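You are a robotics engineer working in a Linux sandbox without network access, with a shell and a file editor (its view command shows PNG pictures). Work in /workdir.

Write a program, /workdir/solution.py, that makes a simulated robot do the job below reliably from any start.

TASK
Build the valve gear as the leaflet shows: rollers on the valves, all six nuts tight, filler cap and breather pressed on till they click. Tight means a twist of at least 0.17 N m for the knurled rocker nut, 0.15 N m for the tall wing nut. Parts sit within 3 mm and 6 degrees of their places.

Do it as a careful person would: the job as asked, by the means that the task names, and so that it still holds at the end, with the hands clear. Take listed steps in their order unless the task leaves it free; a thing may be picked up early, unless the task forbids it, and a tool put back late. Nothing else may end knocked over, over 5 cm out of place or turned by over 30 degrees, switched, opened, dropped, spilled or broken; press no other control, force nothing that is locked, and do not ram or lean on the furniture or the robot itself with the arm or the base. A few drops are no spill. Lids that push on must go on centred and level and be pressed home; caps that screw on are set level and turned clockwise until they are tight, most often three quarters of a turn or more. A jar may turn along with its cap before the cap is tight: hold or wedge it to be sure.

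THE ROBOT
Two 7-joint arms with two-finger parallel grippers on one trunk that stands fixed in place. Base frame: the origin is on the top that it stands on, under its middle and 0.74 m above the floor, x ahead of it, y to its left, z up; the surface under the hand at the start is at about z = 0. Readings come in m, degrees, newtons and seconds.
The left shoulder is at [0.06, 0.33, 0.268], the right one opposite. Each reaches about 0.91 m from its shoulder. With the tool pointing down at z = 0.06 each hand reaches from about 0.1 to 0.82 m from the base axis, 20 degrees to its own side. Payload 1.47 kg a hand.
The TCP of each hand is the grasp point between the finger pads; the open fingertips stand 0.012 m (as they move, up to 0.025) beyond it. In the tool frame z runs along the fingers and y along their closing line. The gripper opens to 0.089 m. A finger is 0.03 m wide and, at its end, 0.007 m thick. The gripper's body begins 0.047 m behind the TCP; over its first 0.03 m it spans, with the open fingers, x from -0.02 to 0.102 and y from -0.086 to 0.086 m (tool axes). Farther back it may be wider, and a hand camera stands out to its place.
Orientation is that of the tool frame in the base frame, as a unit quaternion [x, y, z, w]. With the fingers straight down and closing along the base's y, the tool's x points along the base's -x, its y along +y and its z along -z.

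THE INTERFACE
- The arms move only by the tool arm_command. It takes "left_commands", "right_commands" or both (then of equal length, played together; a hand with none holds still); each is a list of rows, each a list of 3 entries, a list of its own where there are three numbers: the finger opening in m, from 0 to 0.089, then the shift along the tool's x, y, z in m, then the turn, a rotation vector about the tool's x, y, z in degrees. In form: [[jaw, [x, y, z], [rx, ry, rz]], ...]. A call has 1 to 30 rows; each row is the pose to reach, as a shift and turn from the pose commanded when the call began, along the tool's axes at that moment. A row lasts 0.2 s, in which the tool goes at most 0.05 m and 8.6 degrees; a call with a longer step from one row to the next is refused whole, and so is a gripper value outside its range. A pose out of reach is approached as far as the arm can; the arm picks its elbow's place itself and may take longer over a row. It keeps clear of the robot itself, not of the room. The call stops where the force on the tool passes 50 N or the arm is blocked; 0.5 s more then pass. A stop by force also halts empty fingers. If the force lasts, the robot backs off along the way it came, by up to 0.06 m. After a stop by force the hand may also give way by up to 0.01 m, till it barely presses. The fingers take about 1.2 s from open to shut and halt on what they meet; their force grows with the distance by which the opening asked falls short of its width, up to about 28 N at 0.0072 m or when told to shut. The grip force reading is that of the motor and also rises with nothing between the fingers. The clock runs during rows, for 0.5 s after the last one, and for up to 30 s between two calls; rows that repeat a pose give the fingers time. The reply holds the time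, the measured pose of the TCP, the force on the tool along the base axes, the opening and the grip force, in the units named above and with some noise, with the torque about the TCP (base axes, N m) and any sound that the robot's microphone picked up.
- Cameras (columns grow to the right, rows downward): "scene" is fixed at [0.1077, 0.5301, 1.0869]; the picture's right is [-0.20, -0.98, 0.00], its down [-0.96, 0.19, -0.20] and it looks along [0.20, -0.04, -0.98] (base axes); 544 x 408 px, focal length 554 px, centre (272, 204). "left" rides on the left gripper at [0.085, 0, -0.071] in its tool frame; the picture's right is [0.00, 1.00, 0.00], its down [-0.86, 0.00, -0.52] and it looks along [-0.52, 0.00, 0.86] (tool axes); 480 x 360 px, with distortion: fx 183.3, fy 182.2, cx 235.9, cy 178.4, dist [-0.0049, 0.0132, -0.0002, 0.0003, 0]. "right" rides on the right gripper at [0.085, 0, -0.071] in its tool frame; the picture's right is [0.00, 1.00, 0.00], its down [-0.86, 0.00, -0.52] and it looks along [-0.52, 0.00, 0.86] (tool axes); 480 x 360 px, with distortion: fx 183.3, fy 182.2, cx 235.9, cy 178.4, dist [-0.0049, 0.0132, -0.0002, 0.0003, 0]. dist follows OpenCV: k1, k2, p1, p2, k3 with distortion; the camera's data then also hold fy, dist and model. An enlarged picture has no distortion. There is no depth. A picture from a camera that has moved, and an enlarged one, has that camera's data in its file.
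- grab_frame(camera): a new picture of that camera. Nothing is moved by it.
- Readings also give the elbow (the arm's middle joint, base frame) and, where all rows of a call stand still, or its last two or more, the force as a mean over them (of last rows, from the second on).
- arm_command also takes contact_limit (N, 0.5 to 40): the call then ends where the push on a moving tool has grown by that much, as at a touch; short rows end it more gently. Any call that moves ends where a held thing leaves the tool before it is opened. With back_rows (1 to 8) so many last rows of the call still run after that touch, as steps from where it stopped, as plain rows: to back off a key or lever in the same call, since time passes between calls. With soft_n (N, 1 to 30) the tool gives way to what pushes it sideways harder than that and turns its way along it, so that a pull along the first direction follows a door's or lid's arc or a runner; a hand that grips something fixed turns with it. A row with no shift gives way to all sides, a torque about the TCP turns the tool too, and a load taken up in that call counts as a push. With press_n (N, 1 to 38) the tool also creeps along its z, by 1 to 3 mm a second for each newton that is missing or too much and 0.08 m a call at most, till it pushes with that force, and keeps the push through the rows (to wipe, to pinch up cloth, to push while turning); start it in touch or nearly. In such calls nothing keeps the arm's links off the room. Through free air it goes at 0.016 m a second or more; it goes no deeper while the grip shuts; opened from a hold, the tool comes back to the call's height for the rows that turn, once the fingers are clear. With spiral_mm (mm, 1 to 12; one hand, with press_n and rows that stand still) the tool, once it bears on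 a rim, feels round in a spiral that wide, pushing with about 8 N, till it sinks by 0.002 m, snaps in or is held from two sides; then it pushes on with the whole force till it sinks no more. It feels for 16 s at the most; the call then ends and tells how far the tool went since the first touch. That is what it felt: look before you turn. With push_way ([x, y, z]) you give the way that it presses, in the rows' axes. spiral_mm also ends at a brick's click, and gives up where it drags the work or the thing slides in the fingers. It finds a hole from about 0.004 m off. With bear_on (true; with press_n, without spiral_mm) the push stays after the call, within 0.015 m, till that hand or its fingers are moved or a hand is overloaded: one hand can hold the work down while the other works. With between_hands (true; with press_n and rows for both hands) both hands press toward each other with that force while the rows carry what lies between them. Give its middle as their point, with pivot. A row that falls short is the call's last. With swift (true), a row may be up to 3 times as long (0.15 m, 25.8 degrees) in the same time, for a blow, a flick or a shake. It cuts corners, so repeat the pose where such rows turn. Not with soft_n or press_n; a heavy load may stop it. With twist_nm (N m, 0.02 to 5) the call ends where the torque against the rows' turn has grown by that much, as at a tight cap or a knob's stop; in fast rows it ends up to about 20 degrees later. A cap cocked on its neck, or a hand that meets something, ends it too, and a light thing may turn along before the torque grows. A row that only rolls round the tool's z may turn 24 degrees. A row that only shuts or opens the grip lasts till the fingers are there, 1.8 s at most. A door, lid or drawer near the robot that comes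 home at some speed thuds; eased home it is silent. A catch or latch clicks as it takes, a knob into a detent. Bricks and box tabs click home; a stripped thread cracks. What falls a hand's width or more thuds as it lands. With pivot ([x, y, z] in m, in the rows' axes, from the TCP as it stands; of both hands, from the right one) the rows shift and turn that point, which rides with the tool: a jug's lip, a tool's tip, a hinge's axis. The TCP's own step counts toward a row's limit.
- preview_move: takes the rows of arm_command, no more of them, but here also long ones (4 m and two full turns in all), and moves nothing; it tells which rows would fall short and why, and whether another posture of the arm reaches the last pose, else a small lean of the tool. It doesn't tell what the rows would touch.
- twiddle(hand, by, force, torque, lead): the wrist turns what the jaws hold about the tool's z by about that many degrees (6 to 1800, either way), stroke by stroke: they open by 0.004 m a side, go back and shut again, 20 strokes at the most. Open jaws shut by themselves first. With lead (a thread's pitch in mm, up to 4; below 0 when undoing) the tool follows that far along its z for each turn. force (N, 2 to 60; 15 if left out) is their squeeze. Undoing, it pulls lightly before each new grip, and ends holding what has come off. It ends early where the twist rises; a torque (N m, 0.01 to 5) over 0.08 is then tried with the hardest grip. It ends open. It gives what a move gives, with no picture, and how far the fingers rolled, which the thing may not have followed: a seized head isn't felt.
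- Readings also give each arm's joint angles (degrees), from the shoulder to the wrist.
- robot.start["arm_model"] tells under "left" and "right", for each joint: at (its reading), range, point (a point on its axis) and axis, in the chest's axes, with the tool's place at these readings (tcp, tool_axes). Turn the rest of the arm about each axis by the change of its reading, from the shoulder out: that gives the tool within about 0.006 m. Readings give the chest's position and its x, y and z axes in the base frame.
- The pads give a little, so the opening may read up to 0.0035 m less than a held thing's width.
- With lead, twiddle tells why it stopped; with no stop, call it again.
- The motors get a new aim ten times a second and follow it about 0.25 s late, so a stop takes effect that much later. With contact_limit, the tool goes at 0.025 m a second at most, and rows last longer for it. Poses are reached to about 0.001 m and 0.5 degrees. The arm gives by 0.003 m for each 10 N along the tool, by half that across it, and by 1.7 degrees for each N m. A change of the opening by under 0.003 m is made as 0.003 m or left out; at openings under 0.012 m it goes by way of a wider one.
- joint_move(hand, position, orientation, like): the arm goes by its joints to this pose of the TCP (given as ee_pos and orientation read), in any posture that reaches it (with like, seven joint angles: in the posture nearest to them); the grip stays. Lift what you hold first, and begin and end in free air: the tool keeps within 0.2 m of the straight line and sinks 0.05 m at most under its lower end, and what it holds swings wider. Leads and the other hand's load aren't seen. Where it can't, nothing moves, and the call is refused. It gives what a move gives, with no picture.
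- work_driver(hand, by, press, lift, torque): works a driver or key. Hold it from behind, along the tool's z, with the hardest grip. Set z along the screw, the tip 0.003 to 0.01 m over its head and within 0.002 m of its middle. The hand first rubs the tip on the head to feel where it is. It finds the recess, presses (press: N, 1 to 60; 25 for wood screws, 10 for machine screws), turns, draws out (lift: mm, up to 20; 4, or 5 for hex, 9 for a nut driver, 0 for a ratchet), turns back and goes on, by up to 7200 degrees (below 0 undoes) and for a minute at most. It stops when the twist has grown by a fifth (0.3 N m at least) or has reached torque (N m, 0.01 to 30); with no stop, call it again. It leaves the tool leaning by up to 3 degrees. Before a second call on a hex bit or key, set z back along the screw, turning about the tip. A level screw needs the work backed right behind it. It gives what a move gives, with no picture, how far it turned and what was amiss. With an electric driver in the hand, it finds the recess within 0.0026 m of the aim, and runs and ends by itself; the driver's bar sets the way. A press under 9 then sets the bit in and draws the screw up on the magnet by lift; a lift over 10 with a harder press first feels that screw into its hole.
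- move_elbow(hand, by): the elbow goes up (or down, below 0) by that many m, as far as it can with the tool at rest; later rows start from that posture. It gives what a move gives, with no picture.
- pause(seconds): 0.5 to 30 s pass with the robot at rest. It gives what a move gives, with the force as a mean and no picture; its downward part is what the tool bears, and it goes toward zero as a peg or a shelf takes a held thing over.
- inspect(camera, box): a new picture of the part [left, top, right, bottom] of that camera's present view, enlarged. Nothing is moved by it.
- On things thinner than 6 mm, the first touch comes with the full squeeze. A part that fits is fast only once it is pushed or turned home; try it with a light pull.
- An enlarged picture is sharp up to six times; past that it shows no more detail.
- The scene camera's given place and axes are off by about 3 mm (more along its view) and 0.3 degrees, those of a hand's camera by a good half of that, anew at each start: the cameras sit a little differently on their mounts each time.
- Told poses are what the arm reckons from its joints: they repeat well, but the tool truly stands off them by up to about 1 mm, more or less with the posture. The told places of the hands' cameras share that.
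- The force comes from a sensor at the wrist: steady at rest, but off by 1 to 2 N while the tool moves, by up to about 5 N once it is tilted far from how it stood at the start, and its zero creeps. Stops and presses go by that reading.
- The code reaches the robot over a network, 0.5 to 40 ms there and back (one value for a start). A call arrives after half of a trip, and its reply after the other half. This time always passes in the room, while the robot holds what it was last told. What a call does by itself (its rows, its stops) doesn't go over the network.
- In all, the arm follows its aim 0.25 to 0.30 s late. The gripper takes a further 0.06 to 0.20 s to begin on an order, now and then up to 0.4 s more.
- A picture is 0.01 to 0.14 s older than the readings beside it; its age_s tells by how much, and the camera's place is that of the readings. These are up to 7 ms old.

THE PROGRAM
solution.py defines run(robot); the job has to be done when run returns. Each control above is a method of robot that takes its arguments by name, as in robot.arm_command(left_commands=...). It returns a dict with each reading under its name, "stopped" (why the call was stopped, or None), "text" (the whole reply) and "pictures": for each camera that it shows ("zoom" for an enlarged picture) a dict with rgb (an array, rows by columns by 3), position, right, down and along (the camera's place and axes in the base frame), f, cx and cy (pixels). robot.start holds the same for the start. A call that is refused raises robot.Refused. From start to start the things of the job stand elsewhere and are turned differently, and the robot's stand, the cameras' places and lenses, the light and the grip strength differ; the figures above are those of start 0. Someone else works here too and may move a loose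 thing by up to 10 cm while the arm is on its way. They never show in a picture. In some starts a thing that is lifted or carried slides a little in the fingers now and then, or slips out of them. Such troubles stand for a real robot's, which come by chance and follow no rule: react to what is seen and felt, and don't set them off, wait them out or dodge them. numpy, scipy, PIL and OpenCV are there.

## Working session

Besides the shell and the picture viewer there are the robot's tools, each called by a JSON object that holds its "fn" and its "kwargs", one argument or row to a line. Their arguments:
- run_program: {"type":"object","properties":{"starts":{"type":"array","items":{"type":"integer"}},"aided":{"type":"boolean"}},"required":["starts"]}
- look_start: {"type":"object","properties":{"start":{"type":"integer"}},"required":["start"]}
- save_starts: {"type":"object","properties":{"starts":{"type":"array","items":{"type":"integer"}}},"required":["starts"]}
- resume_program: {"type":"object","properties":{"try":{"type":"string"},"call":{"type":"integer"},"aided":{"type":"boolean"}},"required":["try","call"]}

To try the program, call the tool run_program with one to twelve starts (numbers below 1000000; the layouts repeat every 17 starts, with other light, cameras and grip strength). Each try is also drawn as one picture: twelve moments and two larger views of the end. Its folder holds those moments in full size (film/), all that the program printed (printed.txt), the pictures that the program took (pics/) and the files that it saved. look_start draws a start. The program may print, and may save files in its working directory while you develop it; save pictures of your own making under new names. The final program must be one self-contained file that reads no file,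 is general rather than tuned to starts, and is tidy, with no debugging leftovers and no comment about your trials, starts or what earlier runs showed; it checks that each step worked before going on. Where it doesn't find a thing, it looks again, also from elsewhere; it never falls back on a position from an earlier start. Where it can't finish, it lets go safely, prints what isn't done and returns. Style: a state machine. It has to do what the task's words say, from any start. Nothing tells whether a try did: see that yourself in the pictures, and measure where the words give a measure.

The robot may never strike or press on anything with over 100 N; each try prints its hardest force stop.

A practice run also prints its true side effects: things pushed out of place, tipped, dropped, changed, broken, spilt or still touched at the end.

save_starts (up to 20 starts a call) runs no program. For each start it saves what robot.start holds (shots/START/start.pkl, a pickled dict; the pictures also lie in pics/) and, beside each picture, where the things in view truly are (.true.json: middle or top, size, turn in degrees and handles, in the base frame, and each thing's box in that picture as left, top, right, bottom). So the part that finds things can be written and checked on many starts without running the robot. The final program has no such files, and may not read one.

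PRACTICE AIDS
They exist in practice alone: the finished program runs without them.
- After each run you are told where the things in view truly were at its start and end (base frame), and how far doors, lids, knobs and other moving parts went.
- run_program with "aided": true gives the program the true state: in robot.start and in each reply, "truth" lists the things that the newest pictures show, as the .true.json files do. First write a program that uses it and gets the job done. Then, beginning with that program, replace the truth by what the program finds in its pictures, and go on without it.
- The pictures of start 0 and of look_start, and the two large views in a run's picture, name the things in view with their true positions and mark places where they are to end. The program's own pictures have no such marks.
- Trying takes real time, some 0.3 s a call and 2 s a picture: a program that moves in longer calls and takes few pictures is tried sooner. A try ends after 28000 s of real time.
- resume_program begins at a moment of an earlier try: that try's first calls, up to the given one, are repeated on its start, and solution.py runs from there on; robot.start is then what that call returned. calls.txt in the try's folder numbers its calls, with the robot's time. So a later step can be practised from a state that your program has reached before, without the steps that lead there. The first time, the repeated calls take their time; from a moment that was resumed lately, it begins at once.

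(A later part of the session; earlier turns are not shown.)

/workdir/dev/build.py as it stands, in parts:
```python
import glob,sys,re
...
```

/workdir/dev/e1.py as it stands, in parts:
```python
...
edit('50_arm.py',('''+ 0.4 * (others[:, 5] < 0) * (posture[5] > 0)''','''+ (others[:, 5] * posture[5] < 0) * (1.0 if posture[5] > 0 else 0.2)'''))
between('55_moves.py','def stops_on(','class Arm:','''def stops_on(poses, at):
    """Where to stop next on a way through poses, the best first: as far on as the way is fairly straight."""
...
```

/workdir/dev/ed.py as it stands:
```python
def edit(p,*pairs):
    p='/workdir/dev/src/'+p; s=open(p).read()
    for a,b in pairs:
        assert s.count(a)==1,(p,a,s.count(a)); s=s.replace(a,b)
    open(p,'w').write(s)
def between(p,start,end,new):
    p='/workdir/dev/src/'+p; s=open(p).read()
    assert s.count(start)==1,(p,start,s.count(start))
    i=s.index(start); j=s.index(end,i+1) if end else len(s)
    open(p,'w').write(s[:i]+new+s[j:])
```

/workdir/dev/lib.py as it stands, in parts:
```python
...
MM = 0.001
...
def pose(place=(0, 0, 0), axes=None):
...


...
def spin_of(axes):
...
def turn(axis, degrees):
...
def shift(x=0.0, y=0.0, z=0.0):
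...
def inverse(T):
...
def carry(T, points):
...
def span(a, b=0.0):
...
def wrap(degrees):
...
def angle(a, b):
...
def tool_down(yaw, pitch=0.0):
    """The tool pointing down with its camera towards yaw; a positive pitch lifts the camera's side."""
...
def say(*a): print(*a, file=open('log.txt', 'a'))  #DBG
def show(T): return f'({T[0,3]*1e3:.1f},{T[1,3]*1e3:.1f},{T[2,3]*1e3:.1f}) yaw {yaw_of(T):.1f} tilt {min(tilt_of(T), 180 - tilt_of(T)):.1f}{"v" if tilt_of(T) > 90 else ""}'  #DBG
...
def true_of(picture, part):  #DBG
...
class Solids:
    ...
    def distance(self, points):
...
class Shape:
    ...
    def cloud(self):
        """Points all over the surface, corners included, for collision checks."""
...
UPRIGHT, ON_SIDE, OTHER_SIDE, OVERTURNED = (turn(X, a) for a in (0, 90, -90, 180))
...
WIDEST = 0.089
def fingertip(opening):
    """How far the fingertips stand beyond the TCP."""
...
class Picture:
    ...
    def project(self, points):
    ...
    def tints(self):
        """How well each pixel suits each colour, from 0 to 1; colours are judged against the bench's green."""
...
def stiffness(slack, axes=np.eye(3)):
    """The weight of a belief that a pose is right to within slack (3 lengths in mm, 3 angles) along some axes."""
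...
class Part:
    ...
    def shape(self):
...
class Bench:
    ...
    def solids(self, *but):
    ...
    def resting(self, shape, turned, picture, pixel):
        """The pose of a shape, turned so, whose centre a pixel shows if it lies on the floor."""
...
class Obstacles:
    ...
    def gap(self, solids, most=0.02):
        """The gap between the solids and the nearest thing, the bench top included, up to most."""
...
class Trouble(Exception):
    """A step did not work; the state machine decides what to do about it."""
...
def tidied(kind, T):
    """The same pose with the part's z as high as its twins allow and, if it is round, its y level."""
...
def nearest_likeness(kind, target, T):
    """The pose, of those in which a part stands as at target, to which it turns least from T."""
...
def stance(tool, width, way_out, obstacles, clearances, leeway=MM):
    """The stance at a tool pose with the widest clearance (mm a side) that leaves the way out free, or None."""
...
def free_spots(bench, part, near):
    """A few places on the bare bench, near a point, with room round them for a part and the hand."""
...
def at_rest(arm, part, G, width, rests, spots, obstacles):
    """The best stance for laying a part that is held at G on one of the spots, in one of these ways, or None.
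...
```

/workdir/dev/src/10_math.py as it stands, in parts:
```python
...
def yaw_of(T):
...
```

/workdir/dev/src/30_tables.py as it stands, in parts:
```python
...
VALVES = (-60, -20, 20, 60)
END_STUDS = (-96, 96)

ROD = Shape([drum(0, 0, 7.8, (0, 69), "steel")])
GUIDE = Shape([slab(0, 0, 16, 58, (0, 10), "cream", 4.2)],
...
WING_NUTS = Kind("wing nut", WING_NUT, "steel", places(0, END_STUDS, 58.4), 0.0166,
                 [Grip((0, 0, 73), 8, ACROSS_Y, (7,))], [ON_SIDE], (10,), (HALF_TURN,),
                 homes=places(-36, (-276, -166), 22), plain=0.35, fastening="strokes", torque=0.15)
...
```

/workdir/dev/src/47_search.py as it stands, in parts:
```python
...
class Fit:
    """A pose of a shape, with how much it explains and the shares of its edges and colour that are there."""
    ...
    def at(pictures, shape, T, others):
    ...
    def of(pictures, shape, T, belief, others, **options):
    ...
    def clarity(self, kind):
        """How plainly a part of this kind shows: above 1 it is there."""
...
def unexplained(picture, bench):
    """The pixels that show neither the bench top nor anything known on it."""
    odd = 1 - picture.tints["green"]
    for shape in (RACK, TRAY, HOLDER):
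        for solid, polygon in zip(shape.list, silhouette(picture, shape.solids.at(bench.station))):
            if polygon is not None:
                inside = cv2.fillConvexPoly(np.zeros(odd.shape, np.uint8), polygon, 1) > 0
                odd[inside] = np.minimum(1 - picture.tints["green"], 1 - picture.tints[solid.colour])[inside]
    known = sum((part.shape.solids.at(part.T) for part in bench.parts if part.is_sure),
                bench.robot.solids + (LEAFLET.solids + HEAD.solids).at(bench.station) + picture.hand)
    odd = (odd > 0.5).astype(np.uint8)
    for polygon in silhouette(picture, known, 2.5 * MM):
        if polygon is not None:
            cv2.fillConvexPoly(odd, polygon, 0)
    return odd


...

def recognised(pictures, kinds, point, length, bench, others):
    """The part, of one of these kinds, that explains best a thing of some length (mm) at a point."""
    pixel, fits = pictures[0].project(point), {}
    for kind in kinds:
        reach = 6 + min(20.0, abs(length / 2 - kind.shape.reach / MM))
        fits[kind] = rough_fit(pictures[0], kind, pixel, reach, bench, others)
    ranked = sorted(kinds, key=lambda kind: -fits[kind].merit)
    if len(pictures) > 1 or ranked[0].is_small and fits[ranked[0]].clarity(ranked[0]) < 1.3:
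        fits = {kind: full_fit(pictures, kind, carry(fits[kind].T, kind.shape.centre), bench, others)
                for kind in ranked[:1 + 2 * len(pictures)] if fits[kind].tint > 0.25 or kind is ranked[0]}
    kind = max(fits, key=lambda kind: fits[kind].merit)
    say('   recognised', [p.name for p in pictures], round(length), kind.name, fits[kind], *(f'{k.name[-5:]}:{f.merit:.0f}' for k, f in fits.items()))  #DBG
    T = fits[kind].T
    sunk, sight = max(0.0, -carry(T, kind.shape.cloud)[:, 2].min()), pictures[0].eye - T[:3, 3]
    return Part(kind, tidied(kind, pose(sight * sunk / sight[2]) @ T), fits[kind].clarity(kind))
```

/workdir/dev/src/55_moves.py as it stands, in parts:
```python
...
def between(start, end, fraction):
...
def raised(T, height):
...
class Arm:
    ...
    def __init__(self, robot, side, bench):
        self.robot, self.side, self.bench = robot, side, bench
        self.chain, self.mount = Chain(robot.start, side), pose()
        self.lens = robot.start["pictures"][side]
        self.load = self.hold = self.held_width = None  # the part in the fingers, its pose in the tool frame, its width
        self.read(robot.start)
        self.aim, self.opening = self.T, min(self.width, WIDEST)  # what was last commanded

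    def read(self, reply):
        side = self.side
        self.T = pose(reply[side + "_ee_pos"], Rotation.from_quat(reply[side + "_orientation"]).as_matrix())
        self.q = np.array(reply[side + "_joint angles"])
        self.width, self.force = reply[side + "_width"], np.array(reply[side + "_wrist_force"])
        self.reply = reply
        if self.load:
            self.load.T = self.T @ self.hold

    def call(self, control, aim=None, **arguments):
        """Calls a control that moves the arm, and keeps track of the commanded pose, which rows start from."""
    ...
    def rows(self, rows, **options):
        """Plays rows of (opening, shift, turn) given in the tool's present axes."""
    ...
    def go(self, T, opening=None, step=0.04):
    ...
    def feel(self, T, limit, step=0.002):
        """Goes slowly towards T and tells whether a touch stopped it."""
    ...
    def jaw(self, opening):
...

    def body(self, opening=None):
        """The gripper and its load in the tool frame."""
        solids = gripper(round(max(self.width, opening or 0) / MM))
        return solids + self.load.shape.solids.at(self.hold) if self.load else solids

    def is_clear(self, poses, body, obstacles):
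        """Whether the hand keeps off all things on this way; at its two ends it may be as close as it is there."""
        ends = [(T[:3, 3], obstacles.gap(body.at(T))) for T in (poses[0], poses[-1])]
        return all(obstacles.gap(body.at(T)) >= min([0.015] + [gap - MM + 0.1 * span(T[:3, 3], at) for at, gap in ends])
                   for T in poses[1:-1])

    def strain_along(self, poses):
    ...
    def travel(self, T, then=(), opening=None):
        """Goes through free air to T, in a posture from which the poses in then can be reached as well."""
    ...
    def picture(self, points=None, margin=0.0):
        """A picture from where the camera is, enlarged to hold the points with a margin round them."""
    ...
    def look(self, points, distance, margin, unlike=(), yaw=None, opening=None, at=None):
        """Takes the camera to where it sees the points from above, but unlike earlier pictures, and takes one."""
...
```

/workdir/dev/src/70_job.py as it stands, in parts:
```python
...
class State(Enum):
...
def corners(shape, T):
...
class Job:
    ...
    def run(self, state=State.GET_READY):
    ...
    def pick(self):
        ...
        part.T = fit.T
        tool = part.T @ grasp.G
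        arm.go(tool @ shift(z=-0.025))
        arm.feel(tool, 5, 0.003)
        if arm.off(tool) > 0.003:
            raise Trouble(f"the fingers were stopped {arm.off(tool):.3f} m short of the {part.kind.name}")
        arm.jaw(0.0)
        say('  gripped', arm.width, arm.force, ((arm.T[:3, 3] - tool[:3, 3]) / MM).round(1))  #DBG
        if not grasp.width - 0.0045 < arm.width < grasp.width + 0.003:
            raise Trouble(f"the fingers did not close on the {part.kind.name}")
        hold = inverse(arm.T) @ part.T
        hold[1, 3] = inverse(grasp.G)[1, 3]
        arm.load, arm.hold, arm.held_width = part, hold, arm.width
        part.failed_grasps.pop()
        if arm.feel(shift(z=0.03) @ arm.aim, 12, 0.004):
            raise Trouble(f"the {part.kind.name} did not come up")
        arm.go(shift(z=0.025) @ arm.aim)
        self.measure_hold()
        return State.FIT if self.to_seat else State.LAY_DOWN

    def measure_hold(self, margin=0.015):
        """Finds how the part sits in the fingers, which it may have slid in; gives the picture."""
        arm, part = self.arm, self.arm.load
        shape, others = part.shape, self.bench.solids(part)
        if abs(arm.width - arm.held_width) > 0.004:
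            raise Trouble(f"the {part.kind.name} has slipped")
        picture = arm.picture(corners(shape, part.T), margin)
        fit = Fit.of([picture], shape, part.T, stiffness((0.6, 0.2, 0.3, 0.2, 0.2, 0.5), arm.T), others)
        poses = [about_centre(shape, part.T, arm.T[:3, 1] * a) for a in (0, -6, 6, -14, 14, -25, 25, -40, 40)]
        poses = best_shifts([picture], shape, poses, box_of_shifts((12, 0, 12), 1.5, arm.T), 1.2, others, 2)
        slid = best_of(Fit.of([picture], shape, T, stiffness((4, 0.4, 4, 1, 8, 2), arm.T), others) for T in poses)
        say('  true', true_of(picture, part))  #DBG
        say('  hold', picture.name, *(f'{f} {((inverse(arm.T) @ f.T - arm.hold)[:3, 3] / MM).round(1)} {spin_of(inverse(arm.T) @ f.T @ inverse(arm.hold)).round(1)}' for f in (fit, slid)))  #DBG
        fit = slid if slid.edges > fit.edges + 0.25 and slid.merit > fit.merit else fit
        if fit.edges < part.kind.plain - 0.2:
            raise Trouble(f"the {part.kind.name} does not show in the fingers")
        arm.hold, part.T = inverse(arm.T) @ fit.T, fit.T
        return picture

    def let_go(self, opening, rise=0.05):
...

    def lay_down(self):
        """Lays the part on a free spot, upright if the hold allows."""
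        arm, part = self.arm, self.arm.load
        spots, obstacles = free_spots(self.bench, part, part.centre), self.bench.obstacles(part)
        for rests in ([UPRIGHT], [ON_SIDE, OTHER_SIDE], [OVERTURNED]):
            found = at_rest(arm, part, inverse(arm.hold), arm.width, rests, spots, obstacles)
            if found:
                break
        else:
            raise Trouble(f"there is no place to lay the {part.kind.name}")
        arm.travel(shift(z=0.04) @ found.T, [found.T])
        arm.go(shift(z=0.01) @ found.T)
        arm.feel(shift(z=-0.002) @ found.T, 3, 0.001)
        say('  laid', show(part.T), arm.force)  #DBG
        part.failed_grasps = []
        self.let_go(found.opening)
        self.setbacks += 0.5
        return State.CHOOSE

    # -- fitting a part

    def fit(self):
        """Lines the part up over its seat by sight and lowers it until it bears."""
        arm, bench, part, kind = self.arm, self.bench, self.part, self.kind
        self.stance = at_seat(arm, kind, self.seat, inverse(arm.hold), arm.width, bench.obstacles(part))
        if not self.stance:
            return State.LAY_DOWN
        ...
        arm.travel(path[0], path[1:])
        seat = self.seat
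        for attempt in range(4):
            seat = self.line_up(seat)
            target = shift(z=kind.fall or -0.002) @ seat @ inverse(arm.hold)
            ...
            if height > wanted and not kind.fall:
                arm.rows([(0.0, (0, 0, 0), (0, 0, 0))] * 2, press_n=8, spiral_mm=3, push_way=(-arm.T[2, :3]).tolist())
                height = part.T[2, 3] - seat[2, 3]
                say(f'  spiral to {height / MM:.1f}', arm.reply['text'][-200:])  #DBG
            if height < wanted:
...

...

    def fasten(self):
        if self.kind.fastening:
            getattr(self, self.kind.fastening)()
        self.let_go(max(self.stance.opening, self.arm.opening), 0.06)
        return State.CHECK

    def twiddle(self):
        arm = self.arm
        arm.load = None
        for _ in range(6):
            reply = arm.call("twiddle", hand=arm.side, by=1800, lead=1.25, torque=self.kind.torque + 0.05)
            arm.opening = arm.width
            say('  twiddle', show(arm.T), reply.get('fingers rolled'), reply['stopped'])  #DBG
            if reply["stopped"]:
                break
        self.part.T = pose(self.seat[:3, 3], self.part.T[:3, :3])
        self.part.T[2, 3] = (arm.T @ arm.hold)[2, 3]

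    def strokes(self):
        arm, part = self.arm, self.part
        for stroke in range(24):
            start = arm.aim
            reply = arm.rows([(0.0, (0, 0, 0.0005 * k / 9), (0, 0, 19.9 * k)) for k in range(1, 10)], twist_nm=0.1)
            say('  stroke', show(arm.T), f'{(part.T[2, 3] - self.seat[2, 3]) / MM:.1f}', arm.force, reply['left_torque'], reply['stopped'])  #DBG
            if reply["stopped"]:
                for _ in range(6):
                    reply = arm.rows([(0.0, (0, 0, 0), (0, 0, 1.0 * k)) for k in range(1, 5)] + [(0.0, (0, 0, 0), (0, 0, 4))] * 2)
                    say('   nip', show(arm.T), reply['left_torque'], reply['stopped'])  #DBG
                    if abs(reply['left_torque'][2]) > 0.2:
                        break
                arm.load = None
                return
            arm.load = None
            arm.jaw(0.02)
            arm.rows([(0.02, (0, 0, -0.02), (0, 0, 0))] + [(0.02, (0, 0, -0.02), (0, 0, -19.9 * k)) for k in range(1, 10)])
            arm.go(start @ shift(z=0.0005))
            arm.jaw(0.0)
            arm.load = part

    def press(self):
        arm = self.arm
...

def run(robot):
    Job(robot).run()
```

```bash
cd /workdir && cat > dev/e2.py <<'E'
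from ed import *
edit('55_moves.py',
('''        self.load = self.hold = self.held_width = None  # the part in the fingers, its pose in the tool frame, its width
''','''        self.load = self.hold = self.held_width = None  # the part in the fingers, its pose in the tool frame, its width
        self.sounds = ""
'''),
('''        self.reply = reply
''','''        self.reply, self.torque = reply, np.array(reply[side + "_torque"])
        self.sounds += str(reply.get("heard") or "")
'''),
('''        """Whether the hand keeps off all things on this way; at its two ends it may be as close as it is there."""
        ends = [(T[:3, 3], obstacles.gap(body.at(T))) for T in (poses[0], poses[-1])]
        return all(obstacles.gap(body.at(T)) >= min([0.015] + [gap - MM + 0.1 * span(T[:3, 3], at) for at, gap in ends])
                   for T in poses[1:-1])
''','''        """Whether the hand keeps off all things on this way; over its two ends it may pass closer."""
        ends = [(T[:2, 3], min(obstacles.gap(body.at(T)) - MM, 0.005)) for T in (poses[0], poses[-1])]
        return all(obstacles.gap(body.at(T)) >= min([0.015] + [gap + 0.15 * span(T[:2, 3], at) for at, gap in ends])
                   for T in poses[1:-1])
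'''),
('''    def body(self, opening=None):''','''    def push(self, force, **options):
        """Stands still and presses straight down."""
        return self.rows([(self.opening, (0, 0, 0), (0, 0, 0))] * 5, press_n=force, push_way=(-self.T[2, :3]).tolist(),
                         **options)

    def body(self, opening=None):'''))
edit('47_search.py',
('''odd[inside] = np.minimum(1 - picture.tints["green"], 1 - picture.tints[solid.colour])[inside]''',
 '''own = picture.tints["steel" if solid.colour == "cream" else solid.colour]
                odd[inside] = np.minimum(1 - picture.tints["green"], 1 - own)[inside]'''),
('''    kind = max(fits, key=lambda kind: fits[kind].merit)
''','''    if len(pictures) == 1:
        fits = {kind: grounded(pictures[0], kind.shape, fit, bench, others) for kind, fit in fits.items()}
    kind = max(fits, key=lambda kind: fits[kind].merit)
'''),
('''    T = fits[kind].T
    sunk, sight = max(0.0, -carry(T, kind.shape.cloud)[:, 2].min()), pictures[0].eye - T[:3, 3]
    return Part(kind, tidied(kind, pose(sight * sunk / sight[2]) @ T), fits[kind].clarity(kind))''',
'''    return Part(kind, tidied(kind, fits[kind].T), fits[kind].clarity(kind))'''),
('''def recognised(''','''def grounded(picture, shape, fit, bench, others):
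    """The fit moved along the line of sight till the shape rests on the floor: one picture tells little of distance."""
    T = bench.resting(shape, fit.T, picture, picture.project(carry(fit.T, shape.centre)))
    if -2 * MM < fit.T[2, 3] - T[2, 3] < 6 * MM:
        return fit
    return Fit.of([picture], shape, T, stiffness((4, 4, 1.5, 5, 5, 8)), others, tolerances=(1.2, 0.8, 0.6))


def recognised('''))
edit('70_job.py',
('''        if not grasp.width - 0.0045 < arm.width''','''        if not grasp.width - 0.005 < arm.width'''),
('''part, hold, arm.width
''','''part, hold, grasp.width
'''),
('''        if abs(arm.width - arm.held_width) > 0.004:
''','''        if arm.width < arm.held_width - 0.0055:
'''),
('''inverse(arm.hold), arm.width, bench.obstacles(part))''','''inverse(arm.hold), arm.held_width, bench.obstacles(part))'''),
('''        seat = self.seat
        for attempt in range(4):
''','''        seat, arm.sounds = self.seat, ""
        for attempt in range(4):
'''),
('''arm.rows([(0.0, (0, 0, 0), (0, 0, 0))] * 2, press_n=8, spiral_mm=3, push_way=(-arm.T[2, :3]).tolist())''','''arm.push(8, spiral_mm=3)'''),
('''arm.reply['text'][-200:])''','''arm.reply['stopped'], arm.force)'''))
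between('70_job.py','    def lay_down(self):','    # -- fitting a part','''    def lay_down(self):
        """Lays the part on a free spot: upright if the hold allows, else on its side, else as it hangs."""
        arm, part, G = self.arm, self.arm.load, inverse(self.arm.hold)
        spots, obstacles = free_spots(self.bench, part, part.centre), self.bench.obstacles(part)
        for rests in ([UPRIGHT], [ON_SIDE, OTHER_SIDE], [OVERTURNED], [tool_down(0) @ pose(axes=arm.hold[:3, :3])]):
            found = at_rest(arm, part, G, arm.held_width, rests, spots, obstacles)
            if found:
                break
        else:
            raise Trouble(f"there is no place to lay the {part.kind.name}")
        arm.travel(shift(z=0.04) @ found.T, [found.T])
        arm.feel(shift(z=-0.002) @ found.T, 3, 0.003)
        say('  laid', show(part.T), arm.force)  #DBG
        part.failed_grasps = []
        self.let_go(found.opening)
        self.setbacks += 0.5
        return State.CHOOSE

''')
between('70_job.py','    def fasten(self):','def run(robot):','''    def fasten(self):
        if self.kind.fastening:
            getattr(self, self.kind.fastening)()
        else:
            self.let_go(self.stance.opening)
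        return State.CHECK

    def twiddle(self):
        """Runs a knurled nut down its stud till it is tight."""
        arm, part, tight = self.arm, self.part, False
        arm.load = None
        for _ in range(6):
            reply = arm.call("twiddle", hand=arm.side, by=1800, lead=1.25, torque=self.kind.torque + 0.05)
            say('  twiddle', show(arm.T), f'{((arm.T @ arm.hold)[2, 3] - self.seat[2, 3]) / MM:.1f}', reply.get('fingers rolled'), reply['stopped'], arm.sounds)  #DBG
            tight = "torque asked for" in (reply["stopped"] or "")
            if tight:
                break
        part.T = self.seat
        self.let_go(max(self.stance.opening, arm.width))
        if not tight:
            raise Trouble(f"the {part.kind.name} does not get tight")

    def strokes(self):
        """Screws a wing nut down by half turns, taking the fingers off and back in between, till it is tight."""
        arm, part, axis, tight = self.arm, self.part, self.arm.aim, False
        arm.load = None
        for _ in range(30):
            reply = arm.rows([(0.0, (0, 0, 0.0005 * k / 9), (0, 0, 20 * k - 0.1)) for k in range(1, 10)], twist_nm=0.1)
            say('  stroke', show(arm.T), f'{((arm.T @ arm.hold)[2, 3] - self.seat[2, 3]) / MM:.1f}', arm.force, arm.torque, (reply['stopped'] or '')[:60])  #DBG
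            tight = bool(reply["stopped"]) and self.nip_up()
            if tight or arm.width < 0.003:
                break
            axis = pose((*axis[:2, 3], axis[2, 3] - 0.0005), axis[:3, :3])
            gone = spin_of(inverse(axis) @ arm.aim)[2] % 360
            wings = axis @ turn(Z, gone - 180 if 135 < gone < 270 else wrap(gone))
            arm.jaw(0.02)
            back = spin_of(inverse(arm.aim) @ wings @ turn(Z, 90))[2] - 90
            arm.rows([(0.02, (0, 0, -0.02), (0, 0, back * k / 9)) for k in range(10)])
            arm.go(wings)
            arm.jaw(0.0)
        part.T = pose(self.seat[:3, 3], (arm.T @ arm.hold)[:3, :3])
        self.let_go(0.02)
        if not tight:
            raise Trouble(f"the {part.kind.name} does not get tight")

    def nip_up(self):
        """Turns on in small steps; tells whether the twist at rest has passed that of a tight nut."""
        arm = self.arm
        for _ in range(10):
            arm.rows([(0.0, (0, 0, 0), (0, 0, min(k, 3))) for k in range(1, 7)])
            twist = arm.torque[2] + np.cross(arm.T[:3, 3] - self.seat[:3, 3], arm.force)[2]
            say('   nip', show(arm.T), arm.force, arm.torque, f'{twist:.3f}', arm.reply['stopped'], arm.sounds)  #DBG
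            if arm.torque[2] > self.kind.torque + 0.06:
                return True
        return False

    def press(self):
        """Presses the part on till it clicks: gently in the fingers, then harder with their shut tips."""
        arm, part = self.arm, self.part
        arm.push(15)
        say('  press', f'{(part.T[2, 3] - self.seat[2, 3]) / MM:.1f}', arm.force, arm.sounds)  #DBG
        part.T = pose((*part.T[:2, 3], self.seat[2, 3]), part.T[:3, :3])
        self.let_go(self.stance.opening, 0.04)
        if "snap" in arm.sounds:
            return
        tips = pose(carry(part.T, (0, 0, part.shape.cloud[:, 2].max() + fingertip(0.0))), arm.aim[:3, :3])
        arm.jaw(0.0)
        arm.go(shift(z=0.012) @ tips)
        arm.feel(shift(z=-0.004) @ tips, 4)
        for force in (22, 29, 36):
            if "snap" not in arm.sounds:
                arm.push(force)
                say('  thumb', force, f'{(arm.T[2, 3] - tips[2, 3]) / MM:.1f}', arm.force, arm.sounds)  #DBG
        arm.go(shift(z=0.04) @ arm.aim, step=0.015)
        if "snap" not in arm.sounds:
            raise Trouble(f"the {part.kind.name} does not click")

    def check(self):
        """Looks whether the part, now let go, sits in its place; if that is not plain, also from other sides."""
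        arm, part, kind = self.arm, self.part, self.kind
        seat, others = nearest_likeness(kind, self.seat, part.T), self.bench.solids(part)
        part.T, pictures = seat, [arm.picture(corners(part.shape, seat), 0.02)]
        while True:
            slack = (1.5, 1.5, 1, 1, 1, 4) if len(pictures) == 1 else (3, 3, 3, 3, 3, 6)
            fit = Fit.of(pictures, part.shape, seat, stiffness(slack), others)
            off, askew = span(carry(fit.T, part.shape.centre), part.centre), angle(fit.T[:3, 2], seat[:3, 2])
            askew = askew if kind.is_round else span(spin_of(fit.T @ inverse(seat)))
            say('  check', [p.name for p in pictures], fit, ((fit.T - seat)[:3, 3] / MM).round(1), f'{askew:.1f}', true_of(pictures[-1], part))  #DBG
            if fit.edges > kind.plain - 0.05 and off < 0.003 and askew < 6:
                break
            if len(pictures) == 3:
                raise Trouble(f"the {kind.name} does not sit in its place")
            pictures.append(arm.look(corners(part.shape, seat), 0.17 + part.shape.reach, 0.015, pictures, at=part))
        part.fitted, self.part, self.setbacks = True, None, 0
        self.steps.pop(0)
        return State.CHOOSE

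    # -- when a step has failed

    def recover(self):
        """Goes on with the part if it is still in the fingers; else takes the hand away and looks for the part."""
        arm, bench, part = self.arm, self.bench, self.arm.load
        if bench.station is None:
            return State.GET_READY
        if part:
            arm.jaw(0.0)
            say('  holding', arm.width, arm.sounds, show(arm.T))  #DBG
        if part and arm.width > 0.002:
            part.setbacks += 1
            if arm.T[2, 3] < 0.2 and arm.feel(shift(z=0.04) @ arm.aim, 12, 0.004):
                self.let_go(min(arm.width + 0.008, WIDEST))
                return State.CHOOSE
            is_sound = arm.width > arm.held_width - 0.0055
            return State.FIT if is_sound and self.to_seat and part.setbacks % 3 else State.LAY_DOWN
        if arm.T[2, 3] < 0.2:
            if not part and arm.opening < 0.001 < arm.width:
                arm.jaw(min(arm.width + 0.008, WIDEST))
            arm.load = None
            arm.feel(arm.aim @ shift(z=-0.04), 10, 0.005)
        if part:
            arm.load, self.lost_at = None, part.centre * (1, 1, 0)
            bench.parts.remove(part)
            return State.SEARCH
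        if self.part:
            self.part.setbacks += 0.5
        return State.CHOOSE

    def finish(self):
        """Puts down whatever is still in the fingers and takes the hand clear of the work."""
        arm = self.arm
        if arm.load:
            try:
                self.lay_down()
            except Trouble:
                arm.feel(shift(z=-arm.aim[2, 3]) @ arm.aim, 4, 0.005)
                self.let_go(min(arm.width + 0.012, WIDEST))
        arm.go(raised(arm.aim, 0.25))
        return None


''')
E
cd dev && python3 e2.py && cd .. && python3 dev/build.py && python3 -c "import solution"
```

```text
(no output)
```

```bash
cd /workdir && cat > dev/e3.py <<'E'
from ed import *
between('70_job.py','    def strokes(self):','    def nip_up(self):','''    def strokes(self):
        """Screws a wing nut down by half turns, taking the fingers off and back in between, till it is tight."""
        arm, part, axis, tight = self.arm, self.part, self.arm.aim, False
        arm.load = None
        for _ in range(30):
            gone = wrap(spin_of(inverse(axis) @ arm.aim)[2] - 90) + 90
            if gone > 150:
                axis, gone = shift(z=-WING_PITCH / 2) @ axis, gone - 180
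                arm.jaw(0.02)
                arm.rows([(0.02, (0, 0, -0.02), (0, 0, -19.9 * k)) for k in range(10)])
                arm.go(axis @ turn(Z, gone))
                arm.jaw(0.0)
            if arm.width < 0.003:
                break
            turns = np.linspace(0, min(180 - gone, 179.5), 10)[1:]
            reply = arm.rows([(0.0, (0, 0, WING_PITCH * a / 360), (0, 0, a)) for a in turns], twist_nm=0.1)
            say('  stroke', show(arm.T), f'{((arm.T @ arm.hold)[2, 3] - self.seat[2, 3]) / MM:.1f}', arm.force, arm.torque, (reply['stopped'] or '')[:60])  #DBG
            tight = bool(reply["stopped"]) and self.nip_up()
            if tight:
                break
        part.T = pose(self.seat[:3, 3], (arm.T @ arm.hold)[:3, :3])
        self.let_go(0.02)
        if not tight:
            raise Trouble(f"the {part.kind.name} does not get tight")

''')
edit('70_job.py',('lead=1.25,','lead=NUT_PITCH / MM,'),
('''        seat, others = nearest_likeness(kind, self.seat, part.T), self.bench.solids(part)
''','''        seat, others = nearest_likeness(kind, self.seat, part.T), self.bench.solids(part)
        if kind is WING_NUTS:
            seat = seat @ turn(Z, yaw_of(part.T) - yaw_of(seat))
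'''))
edit('30_tables.py',('END_STUDS = (-96, 96)\n','END_STUDS = (-96, 96)\nNUT_PITCH, WING_PITCH = 1.25 * MM, 1.0 * MM\n'))
E
cd dev && python3 e3.py && cd .. && grep -n "wing" runs/018_start10/log.txt | grep -E "check|exam" | head -4; grep -n "def yaw_of" -A4 dev/src/10_math.py; python3 dev/build.py && python3 -c "import solution"
```

```text
401:  examined wing nut [532, 534] <(253.8,215.5,22.1) yaw 0.2 tilt 0.2 m290 e0.65 t0.83> from (254.6,215.8,22.4) yaw 0.2 tilt 0.0
442:  examined wing nut [624, 626] <(252.8,325.5,22.3) yaw 0.1 tilt 0.2 m321 e0.70 t0.80> from (254.2,325.8,22.3) yaw 0.2 tilt 0.0
76:def yaw_of(T):
77-    return float(np.degrees(np.arctan2(T[1, 0], T[0, 0])))
78-
79-
80-def angle(a, b):
```

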